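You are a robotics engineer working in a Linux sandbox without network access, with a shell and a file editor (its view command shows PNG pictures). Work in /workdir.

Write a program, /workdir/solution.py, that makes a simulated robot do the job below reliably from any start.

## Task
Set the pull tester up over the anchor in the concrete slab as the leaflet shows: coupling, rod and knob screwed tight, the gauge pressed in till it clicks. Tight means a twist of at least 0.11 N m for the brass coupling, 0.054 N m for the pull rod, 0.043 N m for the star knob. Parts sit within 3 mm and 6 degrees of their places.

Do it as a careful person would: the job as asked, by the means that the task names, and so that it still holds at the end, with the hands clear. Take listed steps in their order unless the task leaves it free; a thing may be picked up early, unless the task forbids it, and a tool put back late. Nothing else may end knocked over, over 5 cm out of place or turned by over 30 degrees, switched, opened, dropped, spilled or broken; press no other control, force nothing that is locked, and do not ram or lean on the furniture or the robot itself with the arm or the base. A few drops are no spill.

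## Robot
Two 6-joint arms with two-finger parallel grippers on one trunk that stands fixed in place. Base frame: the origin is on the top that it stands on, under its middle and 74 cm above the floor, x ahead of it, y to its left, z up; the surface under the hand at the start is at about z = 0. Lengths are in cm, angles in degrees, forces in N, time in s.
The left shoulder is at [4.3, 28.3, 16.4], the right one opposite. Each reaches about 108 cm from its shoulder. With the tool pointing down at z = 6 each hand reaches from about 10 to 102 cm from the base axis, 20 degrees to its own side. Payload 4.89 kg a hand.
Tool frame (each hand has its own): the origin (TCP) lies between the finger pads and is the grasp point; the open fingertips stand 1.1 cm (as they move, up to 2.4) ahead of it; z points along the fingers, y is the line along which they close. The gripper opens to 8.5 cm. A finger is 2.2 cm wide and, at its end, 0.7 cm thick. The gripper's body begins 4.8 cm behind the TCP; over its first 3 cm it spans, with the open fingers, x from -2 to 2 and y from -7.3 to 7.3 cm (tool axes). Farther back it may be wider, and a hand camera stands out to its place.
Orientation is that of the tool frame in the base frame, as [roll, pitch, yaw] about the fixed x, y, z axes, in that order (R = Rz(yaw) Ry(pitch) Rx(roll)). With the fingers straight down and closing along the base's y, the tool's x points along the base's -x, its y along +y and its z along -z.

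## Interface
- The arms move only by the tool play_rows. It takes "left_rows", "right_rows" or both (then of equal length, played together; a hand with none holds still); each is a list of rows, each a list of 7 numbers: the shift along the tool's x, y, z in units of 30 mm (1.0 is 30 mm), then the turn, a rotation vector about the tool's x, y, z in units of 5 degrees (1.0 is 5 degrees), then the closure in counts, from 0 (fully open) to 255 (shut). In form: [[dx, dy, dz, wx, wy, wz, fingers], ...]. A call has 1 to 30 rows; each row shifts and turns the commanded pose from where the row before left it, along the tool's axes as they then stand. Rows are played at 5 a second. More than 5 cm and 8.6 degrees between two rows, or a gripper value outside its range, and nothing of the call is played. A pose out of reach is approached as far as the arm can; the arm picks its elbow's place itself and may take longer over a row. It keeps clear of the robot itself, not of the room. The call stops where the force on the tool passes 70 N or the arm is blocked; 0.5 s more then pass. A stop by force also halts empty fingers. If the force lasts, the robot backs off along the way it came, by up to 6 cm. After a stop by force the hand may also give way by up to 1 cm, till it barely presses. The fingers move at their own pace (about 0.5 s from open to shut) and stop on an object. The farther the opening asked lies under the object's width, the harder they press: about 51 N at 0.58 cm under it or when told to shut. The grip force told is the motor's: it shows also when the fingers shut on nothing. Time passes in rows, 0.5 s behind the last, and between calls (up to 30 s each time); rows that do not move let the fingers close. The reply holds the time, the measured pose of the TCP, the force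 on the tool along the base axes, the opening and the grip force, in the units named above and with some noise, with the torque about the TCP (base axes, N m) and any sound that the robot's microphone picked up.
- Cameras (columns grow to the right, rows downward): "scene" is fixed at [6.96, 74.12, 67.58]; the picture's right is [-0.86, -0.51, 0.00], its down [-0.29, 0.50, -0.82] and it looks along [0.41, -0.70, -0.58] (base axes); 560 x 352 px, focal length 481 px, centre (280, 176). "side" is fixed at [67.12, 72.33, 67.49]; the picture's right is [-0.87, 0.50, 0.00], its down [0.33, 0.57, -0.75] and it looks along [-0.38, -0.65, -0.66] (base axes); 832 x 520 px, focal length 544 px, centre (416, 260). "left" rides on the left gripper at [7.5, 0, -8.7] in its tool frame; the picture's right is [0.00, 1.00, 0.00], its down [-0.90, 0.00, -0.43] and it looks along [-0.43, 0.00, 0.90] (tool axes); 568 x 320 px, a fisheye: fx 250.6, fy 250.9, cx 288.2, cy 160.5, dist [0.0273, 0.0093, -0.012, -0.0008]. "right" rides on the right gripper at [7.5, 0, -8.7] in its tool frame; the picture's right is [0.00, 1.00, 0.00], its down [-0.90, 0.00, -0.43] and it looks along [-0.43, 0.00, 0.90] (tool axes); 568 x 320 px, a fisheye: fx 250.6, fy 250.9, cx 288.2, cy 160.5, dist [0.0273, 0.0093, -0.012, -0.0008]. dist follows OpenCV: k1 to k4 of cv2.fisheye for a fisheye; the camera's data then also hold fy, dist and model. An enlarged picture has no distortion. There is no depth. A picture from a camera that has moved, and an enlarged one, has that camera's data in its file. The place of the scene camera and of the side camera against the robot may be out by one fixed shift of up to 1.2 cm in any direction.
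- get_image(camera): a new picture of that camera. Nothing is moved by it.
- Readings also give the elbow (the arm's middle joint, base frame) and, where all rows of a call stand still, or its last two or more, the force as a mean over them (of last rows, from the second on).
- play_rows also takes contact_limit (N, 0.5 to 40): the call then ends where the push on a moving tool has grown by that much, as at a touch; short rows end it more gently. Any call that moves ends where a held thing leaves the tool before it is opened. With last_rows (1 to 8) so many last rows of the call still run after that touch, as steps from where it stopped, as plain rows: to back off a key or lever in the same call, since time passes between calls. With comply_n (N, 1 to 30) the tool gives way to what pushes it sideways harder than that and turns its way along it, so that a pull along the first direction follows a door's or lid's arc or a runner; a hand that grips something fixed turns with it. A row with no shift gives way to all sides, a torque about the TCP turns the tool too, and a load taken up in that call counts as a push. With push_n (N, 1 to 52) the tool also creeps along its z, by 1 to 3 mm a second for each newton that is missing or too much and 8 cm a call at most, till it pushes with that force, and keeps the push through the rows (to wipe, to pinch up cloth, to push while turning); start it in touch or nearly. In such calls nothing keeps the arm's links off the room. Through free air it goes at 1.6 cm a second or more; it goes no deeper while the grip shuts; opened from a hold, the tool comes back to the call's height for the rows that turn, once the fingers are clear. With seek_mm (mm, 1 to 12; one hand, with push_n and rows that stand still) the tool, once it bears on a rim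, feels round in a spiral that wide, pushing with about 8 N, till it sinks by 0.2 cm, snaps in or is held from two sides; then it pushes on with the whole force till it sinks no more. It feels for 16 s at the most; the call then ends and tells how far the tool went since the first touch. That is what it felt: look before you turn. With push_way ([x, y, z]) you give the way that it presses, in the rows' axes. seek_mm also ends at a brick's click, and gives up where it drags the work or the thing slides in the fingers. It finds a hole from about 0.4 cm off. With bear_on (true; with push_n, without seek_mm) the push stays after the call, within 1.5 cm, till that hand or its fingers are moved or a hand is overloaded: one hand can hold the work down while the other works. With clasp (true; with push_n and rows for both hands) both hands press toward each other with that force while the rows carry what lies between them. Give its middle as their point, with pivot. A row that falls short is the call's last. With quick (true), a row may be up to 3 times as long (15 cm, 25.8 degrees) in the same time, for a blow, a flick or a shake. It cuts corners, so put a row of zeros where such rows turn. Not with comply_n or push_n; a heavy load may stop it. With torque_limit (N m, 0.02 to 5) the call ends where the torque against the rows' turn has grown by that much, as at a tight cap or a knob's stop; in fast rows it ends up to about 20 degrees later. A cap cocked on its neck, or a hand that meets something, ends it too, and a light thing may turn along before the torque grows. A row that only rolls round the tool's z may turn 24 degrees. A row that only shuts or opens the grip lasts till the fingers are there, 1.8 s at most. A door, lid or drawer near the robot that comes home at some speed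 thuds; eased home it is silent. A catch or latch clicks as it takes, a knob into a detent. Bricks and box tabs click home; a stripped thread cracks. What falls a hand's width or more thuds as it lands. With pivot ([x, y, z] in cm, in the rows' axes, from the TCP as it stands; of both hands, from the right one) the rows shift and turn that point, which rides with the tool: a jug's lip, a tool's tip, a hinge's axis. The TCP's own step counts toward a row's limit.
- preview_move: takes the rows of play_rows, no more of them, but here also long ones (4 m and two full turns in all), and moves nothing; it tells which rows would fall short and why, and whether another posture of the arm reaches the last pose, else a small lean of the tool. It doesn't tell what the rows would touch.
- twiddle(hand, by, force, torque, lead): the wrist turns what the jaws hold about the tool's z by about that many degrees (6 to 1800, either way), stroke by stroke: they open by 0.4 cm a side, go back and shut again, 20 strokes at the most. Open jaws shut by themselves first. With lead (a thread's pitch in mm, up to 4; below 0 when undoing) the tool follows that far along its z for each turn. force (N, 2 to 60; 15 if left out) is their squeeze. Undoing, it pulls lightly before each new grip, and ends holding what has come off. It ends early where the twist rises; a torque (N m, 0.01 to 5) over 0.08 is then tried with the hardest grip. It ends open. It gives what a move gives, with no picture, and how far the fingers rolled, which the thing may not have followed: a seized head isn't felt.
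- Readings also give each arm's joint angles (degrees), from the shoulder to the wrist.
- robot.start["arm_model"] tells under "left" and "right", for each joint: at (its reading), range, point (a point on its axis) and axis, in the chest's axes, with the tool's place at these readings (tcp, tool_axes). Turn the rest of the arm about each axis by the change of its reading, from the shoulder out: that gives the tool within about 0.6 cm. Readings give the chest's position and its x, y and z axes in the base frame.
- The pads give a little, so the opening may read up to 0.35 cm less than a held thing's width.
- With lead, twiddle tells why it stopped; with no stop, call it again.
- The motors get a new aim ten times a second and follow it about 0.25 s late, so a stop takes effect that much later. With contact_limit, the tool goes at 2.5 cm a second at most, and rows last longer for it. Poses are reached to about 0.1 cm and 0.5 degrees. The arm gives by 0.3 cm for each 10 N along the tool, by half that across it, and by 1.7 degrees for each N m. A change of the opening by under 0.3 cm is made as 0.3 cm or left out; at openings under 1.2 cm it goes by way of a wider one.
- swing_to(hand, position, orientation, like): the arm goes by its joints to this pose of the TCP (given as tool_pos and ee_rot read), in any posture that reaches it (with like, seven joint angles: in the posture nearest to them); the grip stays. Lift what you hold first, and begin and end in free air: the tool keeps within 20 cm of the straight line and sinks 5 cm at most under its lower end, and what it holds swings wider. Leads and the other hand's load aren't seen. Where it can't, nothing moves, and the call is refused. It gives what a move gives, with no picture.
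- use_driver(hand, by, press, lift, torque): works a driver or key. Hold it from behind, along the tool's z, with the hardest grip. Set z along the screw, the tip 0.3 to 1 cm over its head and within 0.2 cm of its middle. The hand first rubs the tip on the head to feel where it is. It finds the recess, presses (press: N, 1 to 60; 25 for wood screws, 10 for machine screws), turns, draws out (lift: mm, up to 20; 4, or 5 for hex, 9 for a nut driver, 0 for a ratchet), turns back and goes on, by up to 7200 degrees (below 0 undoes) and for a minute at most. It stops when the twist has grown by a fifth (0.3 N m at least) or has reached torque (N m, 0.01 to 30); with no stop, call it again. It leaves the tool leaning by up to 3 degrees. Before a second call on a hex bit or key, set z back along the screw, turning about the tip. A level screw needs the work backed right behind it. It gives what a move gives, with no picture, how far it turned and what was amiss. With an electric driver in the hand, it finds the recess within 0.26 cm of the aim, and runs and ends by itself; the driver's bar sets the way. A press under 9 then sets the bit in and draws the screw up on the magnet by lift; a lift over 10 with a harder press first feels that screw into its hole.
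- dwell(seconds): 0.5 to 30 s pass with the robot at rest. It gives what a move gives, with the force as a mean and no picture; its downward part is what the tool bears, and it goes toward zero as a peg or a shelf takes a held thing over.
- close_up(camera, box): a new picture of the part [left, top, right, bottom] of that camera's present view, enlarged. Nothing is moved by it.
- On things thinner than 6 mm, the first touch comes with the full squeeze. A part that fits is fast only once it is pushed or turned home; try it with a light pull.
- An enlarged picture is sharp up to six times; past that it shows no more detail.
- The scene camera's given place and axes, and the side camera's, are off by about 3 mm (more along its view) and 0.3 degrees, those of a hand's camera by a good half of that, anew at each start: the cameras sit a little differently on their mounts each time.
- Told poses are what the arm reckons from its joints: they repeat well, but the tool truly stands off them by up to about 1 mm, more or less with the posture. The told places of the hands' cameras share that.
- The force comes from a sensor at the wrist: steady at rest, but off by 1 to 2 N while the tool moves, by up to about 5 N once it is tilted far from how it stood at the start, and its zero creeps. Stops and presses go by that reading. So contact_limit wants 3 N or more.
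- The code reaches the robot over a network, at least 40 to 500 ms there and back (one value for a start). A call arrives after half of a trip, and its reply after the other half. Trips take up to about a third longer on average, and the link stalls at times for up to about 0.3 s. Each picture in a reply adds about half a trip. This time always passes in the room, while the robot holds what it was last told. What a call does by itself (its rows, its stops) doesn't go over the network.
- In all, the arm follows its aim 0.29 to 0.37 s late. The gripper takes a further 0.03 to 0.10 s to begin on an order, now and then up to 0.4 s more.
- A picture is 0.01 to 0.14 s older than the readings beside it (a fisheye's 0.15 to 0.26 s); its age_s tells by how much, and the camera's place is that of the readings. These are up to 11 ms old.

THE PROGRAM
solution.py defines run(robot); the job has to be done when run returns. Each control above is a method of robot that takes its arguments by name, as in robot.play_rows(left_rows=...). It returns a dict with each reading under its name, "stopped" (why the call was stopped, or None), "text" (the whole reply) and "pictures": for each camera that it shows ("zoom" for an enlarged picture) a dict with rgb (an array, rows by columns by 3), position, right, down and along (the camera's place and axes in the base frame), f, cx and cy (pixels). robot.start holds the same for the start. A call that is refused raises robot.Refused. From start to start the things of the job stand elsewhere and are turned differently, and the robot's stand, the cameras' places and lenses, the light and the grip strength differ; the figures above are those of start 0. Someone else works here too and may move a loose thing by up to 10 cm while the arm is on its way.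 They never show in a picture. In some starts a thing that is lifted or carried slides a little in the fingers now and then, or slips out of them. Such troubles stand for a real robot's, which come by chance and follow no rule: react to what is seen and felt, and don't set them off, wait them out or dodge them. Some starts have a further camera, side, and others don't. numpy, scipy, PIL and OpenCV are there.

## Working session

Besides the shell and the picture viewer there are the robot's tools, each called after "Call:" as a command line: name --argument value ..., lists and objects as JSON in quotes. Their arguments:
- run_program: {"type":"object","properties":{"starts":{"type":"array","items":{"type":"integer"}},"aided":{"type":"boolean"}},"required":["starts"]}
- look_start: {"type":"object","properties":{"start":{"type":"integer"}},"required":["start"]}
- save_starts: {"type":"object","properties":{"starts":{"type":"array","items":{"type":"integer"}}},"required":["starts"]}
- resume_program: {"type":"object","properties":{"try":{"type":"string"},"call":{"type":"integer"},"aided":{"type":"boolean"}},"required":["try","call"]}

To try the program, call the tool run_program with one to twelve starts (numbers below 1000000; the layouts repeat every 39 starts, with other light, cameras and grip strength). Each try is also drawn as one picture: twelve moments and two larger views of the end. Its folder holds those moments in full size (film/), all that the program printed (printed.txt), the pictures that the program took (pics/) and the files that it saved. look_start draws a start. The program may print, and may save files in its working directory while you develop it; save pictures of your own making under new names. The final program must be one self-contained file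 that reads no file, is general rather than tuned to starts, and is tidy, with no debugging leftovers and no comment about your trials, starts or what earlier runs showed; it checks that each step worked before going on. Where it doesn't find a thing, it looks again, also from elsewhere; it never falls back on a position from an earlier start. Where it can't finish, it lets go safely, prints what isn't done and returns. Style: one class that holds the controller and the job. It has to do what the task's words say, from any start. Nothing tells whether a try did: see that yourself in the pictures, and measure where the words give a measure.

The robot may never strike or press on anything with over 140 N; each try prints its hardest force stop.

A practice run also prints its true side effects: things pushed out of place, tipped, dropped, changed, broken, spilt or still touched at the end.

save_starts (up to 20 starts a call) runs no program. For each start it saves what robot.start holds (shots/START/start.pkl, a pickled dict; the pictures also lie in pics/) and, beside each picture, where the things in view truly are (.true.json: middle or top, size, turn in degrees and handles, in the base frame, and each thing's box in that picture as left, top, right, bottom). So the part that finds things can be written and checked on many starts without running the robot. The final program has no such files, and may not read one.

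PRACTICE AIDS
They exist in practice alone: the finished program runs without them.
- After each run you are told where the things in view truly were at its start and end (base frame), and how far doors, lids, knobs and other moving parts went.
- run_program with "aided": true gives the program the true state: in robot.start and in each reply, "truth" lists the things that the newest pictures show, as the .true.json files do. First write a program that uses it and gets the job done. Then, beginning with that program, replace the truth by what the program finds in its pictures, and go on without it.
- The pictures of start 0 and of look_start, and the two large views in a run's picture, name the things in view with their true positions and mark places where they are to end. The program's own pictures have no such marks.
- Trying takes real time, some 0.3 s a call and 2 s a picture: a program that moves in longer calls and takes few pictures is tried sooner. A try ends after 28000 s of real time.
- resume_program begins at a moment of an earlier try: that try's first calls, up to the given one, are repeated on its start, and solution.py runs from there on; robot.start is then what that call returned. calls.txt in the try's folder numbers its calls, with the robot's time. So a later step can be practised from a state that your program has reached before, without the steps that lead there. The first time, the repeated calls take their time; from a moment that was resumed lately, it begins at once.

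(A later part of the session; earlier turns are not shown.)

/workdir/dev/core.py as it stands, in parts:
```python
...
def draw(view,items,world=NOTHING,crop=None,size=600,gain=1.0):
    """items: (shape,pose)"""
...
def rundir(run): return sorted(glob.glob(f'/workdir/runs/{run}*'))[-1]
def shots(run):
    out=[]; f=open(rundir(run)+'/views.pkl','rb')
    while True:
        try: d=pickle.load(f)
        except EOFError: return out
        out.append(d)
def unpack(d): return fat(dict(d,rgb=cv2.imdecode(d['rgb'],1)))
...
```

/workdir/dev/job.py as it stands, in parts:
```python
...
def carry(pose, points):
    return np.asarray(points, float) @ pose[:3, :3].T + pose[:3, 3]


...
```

View /workdir/v/a.png

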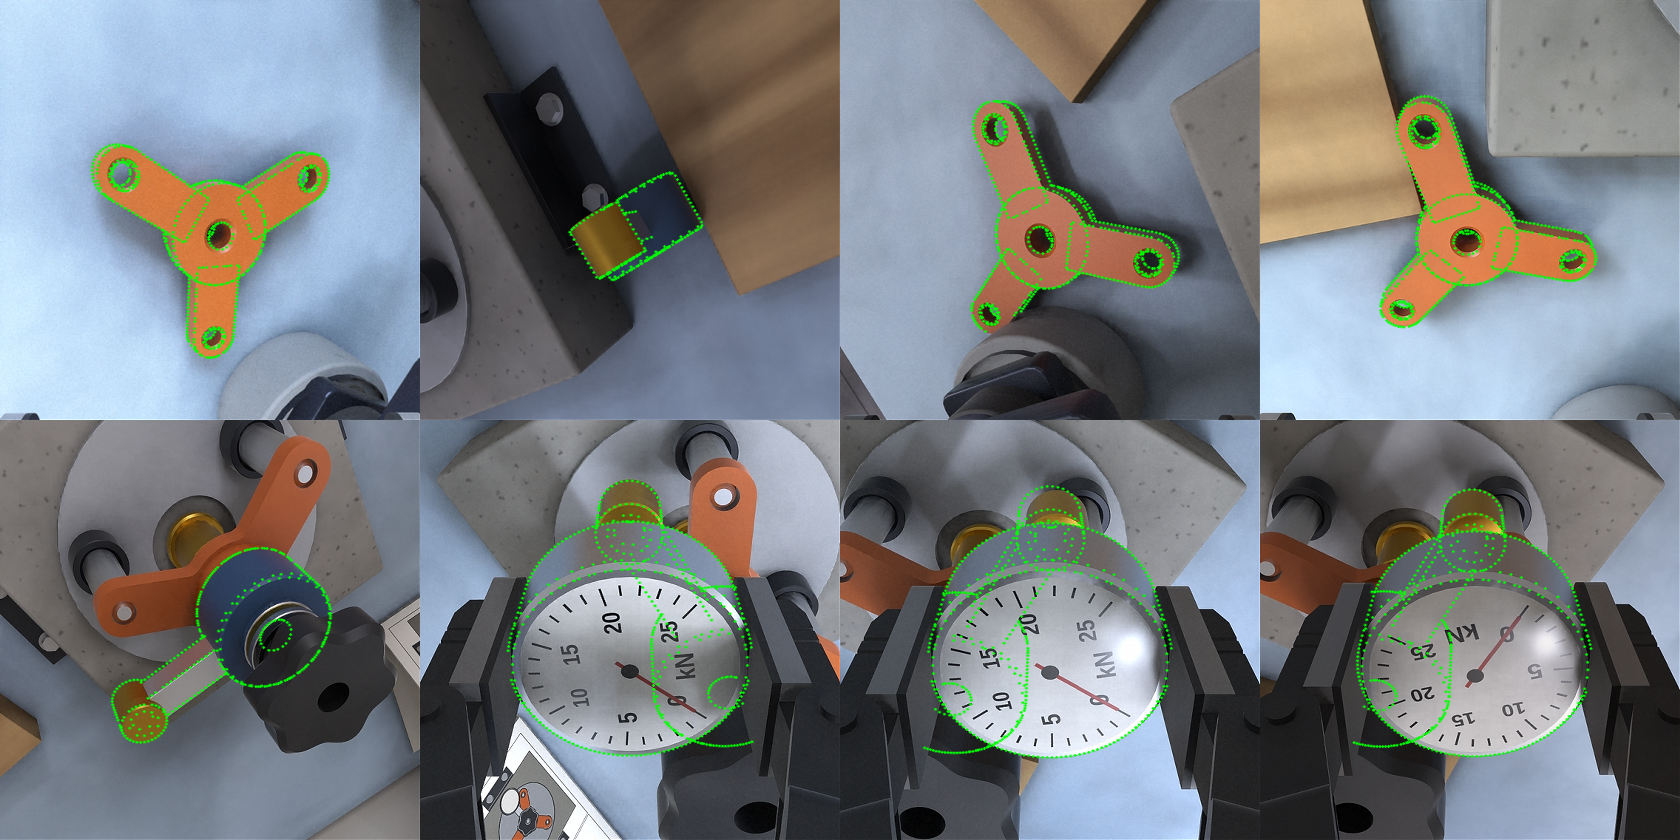

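```bash
cd /workdir/dev; grep -B7 -A3 'passed\|force on\|70' ../runs/026_start40/log.txt | grep -B7 -A3 '^ *#.*force' | cut -c1-170 | head -24; echo; grep -A24 'cell slipped' ../runs/026_start56/log.txt | grep -v 'recover\|check_grip' | cut -c1-150; python3 - <<'E'
from h import *
import re
ims=[]
for run in ('026_start56','026_start57','023_start9','023_start12','022_start8','022_start13'):
    L=open(rundir(run)+'/log.txt').read(); S=shots(run)
    ms=list(re.finditer(r'examine cell v(\d+)\+2 True',L))
    for m in (ms[0],ms[-2]) if run!='026_start56' else (ms[1],ms[-2]):
        v=int(m.group(1)); T=dict(S[v+2]['things'])['cell']
        ims.append(draw(unpack(S[v]),[],crop=(carry(T,(6.6,0,2.3)),1.8),size=200))
cv2.imwrite('/workdir/v/a.png',np.vstack([np.hstack(ims[0::2]),np.hstack(ims[1::2])]))
E
```

```text
  #280 l cont5 p[29.36 0.86 12.31] F[-0.30 0.40 0.60] w1.76 TOUCH 
 examine leg v78+2 True <29.23 0.84 6.90 t0 y-6> m0.82 
install bridge t805 #288
 examine bridge v80+2 True <26.48 45.27 0.74 t10 y53> m0.71 
 plan bridge @<31.94 5.56 12.45 t0 y-0> 50  l cost2.3 lean10 g<0.30 -0.08 3.32 t170 y-15> sp1.3 st6.5 lift[0.00 0.00 8.00]  
 pick bridge t813 #292
  confirm bridge v82+1 <26.47 45.35 0.74 t10 y53>  
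  #298 l  p[26.61 46.04 3.93] F[-0.27 -2.00 3.33] w4.24 the force on the tool passed its limit at 70 N (the readings 
 put left t831 #300
  check_grip left v83+1   <0.30 -0.03 3.35 t170 y-15> 
  check_grip left v84+1   <0.31 -0.04 3.36 t170 y-15> 

 put left !! the cell slipped out of the fingers
 candidates cell  <41.49 0.58 9.81 t108 y103>0.20  
 candidates cell  <29.45 9.32 9.82 t108 y-8>0.18  
 candidates cell  <8.09 -25.46 2.49 t90 y-105>0.52  cpu8
 examine cell v110+2 True <10.76 -26.13 2.44 t90 y-104> m0.72 
 plan cell @<32.01 0.49 14.62 t0 y-90> 50  r cost4.9 lean45 g<-0.71 1.22 2.81 t135 y-60> sp1.3 st12.0 lift[-3.47 2.05 9.15]  
 pick cell t1013 #380
 pick cell !! the right arm has no free way
 examine cell v112+2 True <10.76 -26.12 2.44 t90 y-104> m0.73 
 plan cell @<32.01 0.49 14.62 t0 y-90> 50  r cost8.6 lean45 g<-0.71 1.22 2.81 t135 y-60> sp1.3 st12.0 lift[-3.46 2.07 9.15]  
 plan cell @<50.95 -27.00 0.00 t0 y0> 60  r cost8.3 lean58 g<-0.72 1.25 2.30 t122 y-60> sp1.3 st10.0 lift[-4.50 3.76 8.10]  
 pick cell t1048 #389
 pick cell !! the right arm has no free way
 examine cell v114+2 True <10.74 -26.09 2.45 t90 y-104> m0.70 
 plan cell @<32.01 0.49 14.62 t0 y-90> 50  r cost12.3 lean45 g<-0.71 1.22 2.81 t135 y-60> sp1.3 st12.0 lift[-3.48 2.03 9.15]  
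 plan cell @<50.95 -27.00 0.00 t0 y0> 60  r cost9.1 lean45 g<-1.25 1.25 2.46 t135 y135> sp0.8 st14.0 lift[0.00 0.00 12.00]  
 pick cell t1087 #399
 pick cell !! the right arm has no free way
 examine cell v116+2 True <10.75 -26.10 2.44 t90 y-104> m0.69 
 plan cell @<32.01 0.49 14.62 t0 y-90> 50  r cost13.0 lean45 g<-0.71 1.22 2.81 t135 y-60> sp1.3 st12.0 lift[-3.48 2.03 9.15]  
 plan cell @<50.95 -27.00 0.00 t0 y0> 60  r cost12.6 lean58 g<-0.72 1.25 2.30 t122 y-60> sp1.3 st10.0 lift[-4.54 3.71 8.10]  
```

View /workdir/v/a.png

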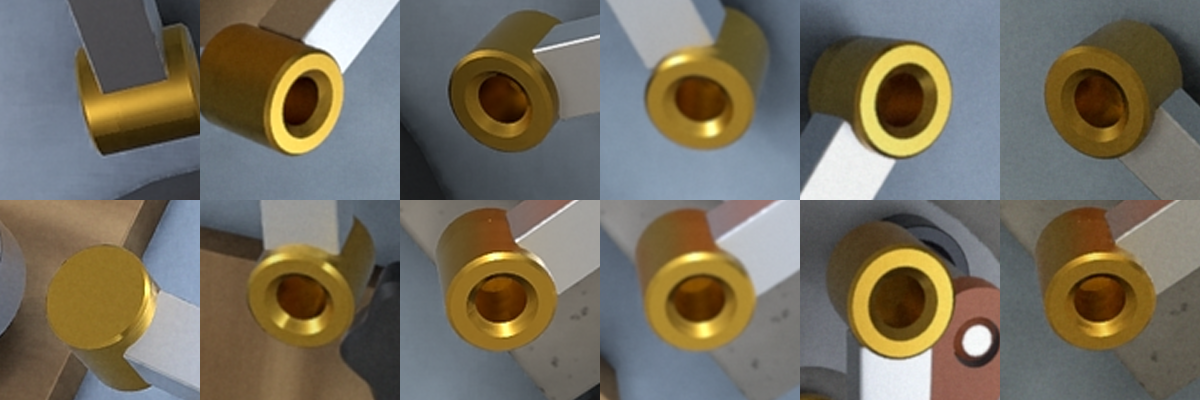

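```bash
cd /workdir && wc -l src/* && cat build.sh && cat src/a_geometry.py src/b_shapes.py src/c_models.py
```

```text
   100 src/a_geometry.py
   170 src/b_shapes.py
    84 src/c_models.py
   199 src/d_vision.py
   164 src/e_arms.py
   215 src/f_search.py
    45 src/g_grasps.py
   303 src/m_motion.py
   149 src/n_finding.py
   146 src/o_planning.py
   340 src/p_handling.py
  1915 total
#!/bin/bash
cat /workdir/src/[a-z]_*.py > /workdir/dev/job.py
if [ "$1" == final ]; then cp /workdir/dev/job.py /workdir/solution.py; else cat /workdir/dev/job.py $1 /workdir/dev/debug.py > /workdir/solution.py; fi
"""Sets the pull tester up over the anchor, in the leaflet's order.

Lengths are in cm, angles in degrees, forces in N. A pose is a 4 x 4 matrix. The parts are found by
fitting models of them to the edges in the hand cameras' pictures; the same models keep the arms clear.
"""
import functools
import heapq
import itertools
import math
from types import SimpleNamespace as Record

import cv2
import numpy as np
from scipy.sparse.csgraph import dijkstra
from scipy.spatial.transform import Rotation

# ---------------------------------------------------------------------------------------- geometry

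X, Y, Z = np.eye(3)


def dot(a, b):
    return np.sum(a * b, -1)


def length(v):
    return np.sqrt(dot(v, v))


def unit(v):
    v = np.asarray(v, float)
    return v / np.maximum(length(v), 1e-12)[..., None]


def heading(degrees):
    return np.array([math.cos(math.radians(degrees)), math.sin(math.radians(degrees)), 0.0])


def bearing_of(v):
    return math.degrees(math.atan2(v[1], v[0]))


def between(a, b):
    return math.degrees(math.acos(np.clip(unit(a) @ unit(b), -1, 1)))


def wrapped(degrees, period=360):
    return (degrees + period / 2) % period - period / 2


def frame(axes, origin=(0, 0, 0)):
    pose = np.eye(4)
    pose[:3, :3], pose[:3, 3] = axes, origin
    return pose


def shift(*by):
    return frame(np.eye(3), np.hstack(by))


def turn(axis, degrees):
    return frame(cv2.Rodrigues(unit(axis) * math.radians(degrees))[0])


def nudge(step):
    """The pose of a small step: a shift, then a rotation vector in radians."""
    return frame(cv2.Rodrigues(np.array(step[3:6], float))[0], step[:3])


def step_of(pose):
    return np.hstack([pose[:3, 3], Rotation.from_matrix(pose[:3, :3]).as_rotvec()])


def inverse(pose):
    return frame(pose[:3, :3].T, -pose[:3, :3].T @ pose[:3, 3])


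def carry(pose, points):
    return np.asarray(points, float) @ pose[:3, :3].T + pose[:3, 3]


def aligned(a, b):
    """The least rotation that takes direction a to direction b."""
    axis = np.cross(a, b)
    if length(axis) < 1e-6:
        axis = np.cross(a, X if abs(a[0]) < 0.9 else Y)
    return turn(axis, between(a, b))


def about(point, rotation):
    return shift(point) @ rotation @ shift(-np.asarray(point))


def tilt_of(pose):
    return between(pose[:3, 2], Z)


def upright(origin, yaw=0.0):
    return shift(origin) @ turn(Z, yaw)


# ------------------------------------------------------------------------------------------ shapes

STEEL, BRASS, ORANGE, BLUE, BLACK, WHITE, WOOD, STONE = range(8)
SIGHTS = np.array([math.sqrt(1 - z * z) * heading(137.5 * i) + z * Z for i, z in enumerate(np.linspace(0.995, -0.995, 150))])


def tube(radius, low, high, hole=0.0, at=(0, 0)):
    """A solid as (pose, half sizes, hole); a tube has a y size of 0."""
    return shift(at, (low + high) / 2), (radius, 0.0, (high - low) / 2), hole


def block(xs, ys, zs, pose=np.eye(4)):
    spans = np.array([xs, ys, zs], float)
    return pose @ shift(spans.mean(1)), np.abs(spans[:, 1] - spans[:, 0]) / 2, 0.0


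def pack(solids):
    poses, halves, holes = zip(*solids)
    return Record(pose=np.array(poses), half=np.array(halves, float), hole=np.array(holes, float))


def placed(solids, pose):
    return Record(pose=pose @ solids.pose, half=solids.half, hole=solids.hole)


def chosen(record, keep):
    return Record(**{key: value[keep] for key, value in vars(record).items()})


def joined(records):
    return Record(**{key: np.concatenate([vars(r)[key] for r in records]) for key in vars(records[0])})


def into(solids, points):
    """Points in the frame of each solid, as (solid, point, xyz)."""
    return (points[None] - solids.pose[:, None, :3, 3]) @ solids.pose[:, :3, :3]


def distances(solids, points):
    """Signed distance from each solid to each point."""
    local = into(solids, points)
    over = np.abs(local) - solids.half[:, None]
    ring = solids.half[:, 1] == 0
    radius = np.hypot(local[ring, :, 0], local[ring, :, 1])
    hole = np.where(solids.hole[ring] > 0, solids.hole[ring], -99)
    over[ring, :, 0] = np.maximum(radius - solids.half[ring, :1], hole[:, None] - radius)
    over[ring, :, 1] = -99
    return length(np.maximum(over, 0)) + np.minimum(over.max(-1), 0)


def distance(solids, points):
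    return distances(solids, points).min(0, initial=99.0)


def cover(solids, points, eye, skin=0.03):
    """For each point, the share of its way to the eye at which that way leaves the last solid; 0 if it is free."""
    if not len(solids.hole) or not len(points):
        return np.zeros(len(points))
    start = into(solids, points)
    ray = into(solids, eye[None]) - start
    ray[np.abs(ray) < 1e-9] = 1e-9
    half = np.maximum(solids.half - skin, 0.01)[:, None]
    ring = solids.half[:, 1] == 0
    half[ring, :, 1] = half[ring, :, 0]
    a, b = (-half - start) / ray, (half - start) / ray
    enter, leave = np.minimum(a, b).max(-1).clip(0), np.maximum(a, b).min(-1).clip(None, 1)
    flat, way = start[ring, :, :2], ray[ring, :, :2]
    rate = dot(way, way)
    nearest = -dot(flat, way) / rate
    miss = dot(flat, flat) - nearest ** 2 * rate
    outer = np.sqrt(np.maximum(half[ring, :, 0] ** 2 - miss, 0) / rate)
    hole = np.where(solids.hole[ring] > 0, solids.hole[ring] + skin, 0)[:, None]
    inner = np.sqrt(np.maximum(hole ** 2 - miss, 0) / rate)
    enter[ring], leave[ring] = np.maximum(enter[ring], nearest - outer), np.minimum(leave[ring], nearest + outer)
    blocked = leave > enter
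    blocked[ring] &= (enter[ring] < nearest - inner) | (leave[ring] > nearest + inner)
    return (leave * blocked).max(0)


def hidden(solids, points, eye, skin=0.03):
    return cover(solids, points, eye, skin) > 0


def loft(outlines, colours, closed=False, spacing=0.2, trust=1.0):
    """Edge and face samples of the surface that runs through a row of counterclockwise outlines."""
    here = np.array(outlines, float)
    there = np.roll(here, -1, 0)
    ahead, beyond = np.roll(here, -1, 1), np.roll(there, -1, 1)
    twice = np.cross(beyond - here, there - ahead)
    normal, area = unit(twice), length(twice) / 2
    level = np.broadcast_to(np.arange(len(here))[:, None], area.shape)
    real = (level < len(here) - 1) | closed
    edges = []
    for start, end, other, keep in ((here, ahead, np.roll(normal, 1, 0), real & np.roll(real, 1, 0)),
                                    (here, there, np.roll(normal, 1, 1), real)):
        start, way, first, second = start[keep], (end - start)[keep], normal[keep], other[keep]
        count = np.ceil(length(way) / spacing).astype(int).clip(1)
        owner = np.repeat(np.arange(len(count)), count)
        along = (np.arange(len(owner)) - (np.cumsum(count) - count)[owner] + 0.5) / count[owner]
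        bend = dot(np.cross(second, first), unit(way)) * (-1 if end is ahead else 1)
        edges.append(chosen(Record(at=start[owner] + along[:, None] * way[owner], way=unit(way)[owner],
                                   first=first[owner], second=second[owner], bend=bend[owner],
                                   size=(length(way) / count)[owner] * trust), np.abs(bend[owner]) > 1e-3))
    random = np.random.default_rng(0)
    odds = (area * real).ravel()
    pick = random.choice(area.size, min(400, int(odds.sum() / spacing ** 2 / 3) + 8), p=odds / odds.sum())
    u, v = random.uniform(0.1, 0.9, (2, len(pick), 1))
    a, b, c, d = (corner.reshape(-1, 3)[pick] for corner in (here, ahead, there, beyond))
    faces = Record(at=(a + u * (b - a)) * (1 - v) + (c + u * (d - c)) * v, normal=normal.reshape(-1, 3)[pick],
                   colour=np.resize(colours, len(here))[level.ravel()[pick]])
    return joined(edges), faces


def lathe(profile, colours, at=(0, 0), lobes=(), **options):
    """A turned piece. The profile (radius, height) runs from the bottom's middle round to the top's."""
    steps = 72 if lobes or max(r for r, _ in profile) > 1.4 else 36
    angle = np.arange(steps) * 2 * np.pi / steps
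    outlines, solids = [], []
    for index, (radius, height) in enumerate(profile):
        radius = max(radius, 1e-3) + (lobes[index] * np.cos(6 * angle) if lobes else 0)
        outlines.append(np.stack([at[0] + radius * np.cos(angle), at[1] + radius * np.sin(angle),
                                  np.full(steps, height)], 1))
    hole = min(r for r, _ in profile)
    least = [(r - (lobes[i] if lobes else 0), z) for i, (r, z) in enumerate(profile)]
    for (r0, z0), (r1, z1) in zip(least, least[1:]):
        if z1 > z0 and min(r0, r1) > hole + 0.05:
            low = solids[-1][0][2, 3] - 0.06 + solids[-1][1][2] if solids and min(r0, r1) < solids[-1][1][0] else z0
            solids.append(tube(min(r0, r1), low, z1, hole, at))
    return *loft(outlines, colours, hole > 0, **options), solids


def prism(outline, low, high, colour, **options):
    outline = np.array(outline, float)
    middle = outline * 1e-3 + outline.mean(0) * (1 - 1e-3)
    levels = ((middle, low), (outline, low), (outline, high), (middle, high))
    return loft([np.column_stack([ring, np.full(len(ring), z)]) for ring, z in levels], colour, **options)


def bar(xs, ys, zs, colour, **options):
    corners = [(xs[0], ys[0]), (xs[1], ys[0]), (xs[1], ys[1]), (xs[0], ys[1])]
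    return *prism(corners, *zs, colour, **options), [block(xs, ys, zs)]


def bore(radius, low, high, at, colour):
    """The rims of a hole."""
    profile = [(radius + 0.1, high), (radius, high), (radius, low), (radius + 0.1, low)]
    return *lathe(profile, colour, at)[:2], []


def moved(piece, pose):
    edges, faces, solids = piece
    edges, faces, axes = Record(**vars(edges)), Record(**vars(faces)), pose[:3, :3].T
    edges.at, faces.at, faces.normal = carry(pose, edges.at), carry(pose, faces.at), faces.normal @ axes
    edges.way, edges.first, edges.second = edges.way @ axes, edges.first @ axes, edges.second @ axes
    return edges, faces, [(pose @ where, half, hole) for where, half, hole in solids]


def model(*pieces, extra=(), holds=(), **facts):
    edges, faces = joined([p[0] for p in pieces]), joined([p[1] for p in pieces])
    solids = pack([solid for p in pieces for solid in p[2]] + list(extra))
    edges, faces = (chosen(samples, distance(solids, samples.at) > -0.05) for samples in (edges, faces))
    low, high = edges.at.min(0), edges.at.max(0)
    middle = np.array([facts.pop('middle_x', 0.0), 0.0, (low[2] + high[2]) / 2])
    cells = np.unique(np.round(edges.at / 0.45), axis=0, return_index=True)[1]
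    corners = np.unique(np.argmax(edges.at @ SIGHTS.T, 0))
    return Record(edges=edges, faces=faces, solids=solids, middle=middle, height=high[2], hull=edges.at[cells],
                  corners=edges.at[corners[np.unique(np.round(edges.at[corners] / 0.5), axis=0, return_index=True)[1]]],
                  radius=length(edges.at - middle).max(), holds=holds, stencils=None, grasps=None, **facts)



SOCKET_CIRCLE = 5.4
SLAB_TOP = 6.6
PLATE_TOP = 7.0
SOCKET_TOP = 8.5
STUD_TOP = 7.87
PORT = 6.6
FLOOR_TOP = 1.4
PEG = (0.8, -6.6)
ROD_HOLE = (7.8, 7.6)
BASES = ('slab', 'rod_holder', 'leg_holder')
PARTS = ('bridge', 'cell', 'knob', 'gauge', 'coupling', 'rod', 'washer', 'bearing', 'leg', 'leg', 'leg')


def holder(deep, wide, rail, top, holes):
    return [bar((-deep, deep - 0.01), (0.01 - wide, wide - 0.01), (0, FLOOR_TOP), WOOD, spacing=0.5),
            bar((rail, deep), (-wide, wide), (0, top), WOOD, spacing=0.5),
            *(bore(radius, FLOOR_TOP, top, at, WOOD) for radius, at in holes)]


def build_models():
    """Each thing's shape. It looks the same every period degrees (0: all round), and lies on its side tilted by side.

    holds are the bands that the fingers can take: width, from which height to which, and at which turns."""
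    every = range(0, 360, 15)
    spokes = [turn(Z, angle) for angle in (0, 120, 240)]
    half_round = [(SOCKET_CIRCLE + 1.15 * math.cos(a), 1.15 * math.sin(a)) for a in np.linspace(-np.pi / 2, np.pi / 2, 13)]
    spoke = (*prism([(1.5, -1.15)] + half_round + [(1.5, 1.15)], 0, 1.0, ORANGE),
             [block((0.8, SOCKET_CIRCLE - 0.53), (-1.15, 1.15), (0, 1.0)), tube(1.15, 0, 1.0, 0.53, (SOCKET_CIRCLE, 0))])
    socket = lathe([(0.92, PLATE_TOP), (1.38, PLATE_TOP), (1.38, SOCKET_TOP), (1.08, SOCKET_TOP), (0.92, SOCKET_TOP - 0.16)],
                   BLACK, (SOCKET_CIRCLE, 0))
    bracket = [bar((-3.9, 3.9), (9.4, 12.2), (0, 0.35), BLACK, spacing=0.5, trust=0.1),
               bar((-3.9, 3.9), (9.4, 9.75), (0.35, 3.3), BLACK, spacing=0.5, trust=0.1)]
    board = shift(-9.65, 0, 0.15) @ turn(Y, 30)
    return dict(
        slab=model(
            bar((-9.4, 9.4), (-9.4, 9.4), (0, SLAB_TOP), STONE, spacing=0.5, trust=0.1),
            lathe([(2.4, SLAB_TOP), (7.18, SLAB_TOP), (7.18, PLATE_TOP), (2.4, PLATE_TOP)], STEEL, trust=0.5),
            lathe([(0, SLAB_TOP), (0.8, SLAB_TOP), (0.8, SLAB_TOP + 0.2), (0.6, SLAB_TOP + 0.2), (0.6, STUD_TOP - 0.19),
                   (0.43, STUD_TOP), (0, STUD_TOP)], STEEL),
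            *(moved(socket, s) for s in spokes), *(moved(b, turn(Z, a)) for b in bracket for a in (0, 180)),
            extra=[tube(0.75, 0, 1.1, 0, (x, y)) for x in (-2.2, 2.2) for y in (-11.1, 11.1)], period=360),
        rod_holder=model(*holder(10.2, 10.6, 5.2, 2.8, [(0.53, (7.8, -3.0)), (0.65, ROD_HOLE)]),
                         extra=[tube(1.0, 1.3, 2.3, 0, PEG), tube(0.55, 2.2, 3.3, 0, PEG)], period=360),
        leg_holder=model(*holder(9.8, 7.8, 4.6, 3.0, [(0.97, (7.2, y)) for y in (-5.2, 0, 5.2)]), period=360),
        leaflet=model(moved(bar((0, 0.3), (-21, 21), (0, 30.5), WHITE, spacing=1.0), board),
                      extra=[block((0.3, 4), (-21, 21), (2, 28), board), block((-3, 9.7), (-21, 21), (0, 10)),
                             block((2.5, 9.7), (-21, 21), (10, 20))], period=360),
        coupling=model(
            lathe([(0.6, 0.12), (0.72, 0), (1.52, 0), (1.6, 0.08), (1.6, 0.42), (1.52, 0.5), (1.3, 0.5), (1.3, 3.3),
                   (1.2, 3.4), (0.72, 3.4), (0.6, 3.28)], BRASS), period=0, side=96, holds=[(2.6, 0.6, 3.3, every)]),
        rod=model(
            lathe([(0, 0), (0.45, 0), (0.58, 0.15), (0.58, 1.0), (0.92, 1.0), (1.0, 1.08), (1.0, 2.12), (0.92, 2.2),
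                   (0.58, 2.2), (0.51, 6.85), (0.58, 6.9), (0.58, 10.45), (0.42, 10.65), (0, 10.65)], STEEL),
            period=0, side=93, holds=[(1.16, 6.9, 10.4, every)]),
        leg=model(
            lathe([(0, 0), (0.75, 0), (0.9, 0.15), (0.9, 5.45), (0.5, 5.45), (0.5, 6.1), (0.3, 6.35), (0, 6.35)], STEEL),
            period=0, side=90, holds=[(1.8, 0.2, 5.4, every)]),
        bridge=model(
            lathe([(0.65, 0), (2.45, 0), (2.45, 1.0), (2.2, 1.0), (2.2, 2.12), (2.12, 2.2), (0.65, 2.2)], ORANGE),
            *(moved(spoke, s) for s in spokes),
            *(moved(bore(0.53, 0, 1.0, (SOCKET_CIRCLE, 0), ORANGE), s) for s in spokes), period=120, side=90,
            holds=[(4.4, 1.0, 2.1, every)]),
        cell=model(
            lathe([(0.68, 0), (2.4, 0), (2.5, 0.1), (2.5, 2.7), (2.4, 2.8), (0.68, 2.8)], BLUE),
            bar((2.3, PORT - 0.7), (-0.67, 0.67), (0.85, 2.08), STEEL),
            lathe([(0.46, 0.58), (1.0, 0.58), (1.0, 2.5), (0.65, 2.5), (0.46, 2.27)], BRASS, (PORT, 0)),
            period=360, middle_x=2.55, side=90, holds=[(5.0, 0.1, 2.7, every)]),
        bearing=model(
            lathe([(0.66, 0.09), (0.75, 0), (1.6, 0), (1.6, 0.35), (1.5, 0.35), (1.5, 0.75), (1.6, 0.75), (1.6, 1.1),
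                   (0.75, 1.1), (0.66, 1.01)], [STEEL] * 4 + [BRASS] + [STEEL] * 5), period=0, side=90,
            holds=[(3.2, 0, 1.1, every)]),
        washer=model(lathe([(0.66, 0), (1.5, 0), (1.5, 0.3), (0.66, 0.3)], BLACK), period=0, side=90,
                     holds=[(3.0, 0, 0.3, every)]),
        knob=model(
            lathe([(0.6, 0), (1.3, 0), (1.3, 1.2), (2.35, 1.4), (2.55, 1.6), (2.55, 2.85), (2.3, 3.1), (0.6, 3.1)], BLACK,
                  lobes=(0, 0, 0, 0.23, 0.25, 0.25, 0.225, 0)),
            extra=[tube(0.55, 1.55, 2.9, 0, 2.22 * heading(a)[:2]) for a in range(0, 360, 60)], period=60,
            side=90, holds=[(5.05, 1.6, 2.85, range(0, 360, 60)), (5.6, 1.6, 2.85, range(30, 360, 60))]),
        gauge=model(
            lathe([(0, 0), (0.32, 0), (0.45, 0.15), (0.45, 1.2), (0.75, 1.2), (0.75, 2.0), (2.3, 2.0), (2.47, 2.2),
                   (2.47, 3.85), (2.35, 4.0), (2.2, 4.0), (0, 4.0)], [BRASS] * 5 + [STEEL] * 5 + [WHITE]),
            period=0, side=90, holds=[(4.94, 2.2, 3.85, every)]))
```

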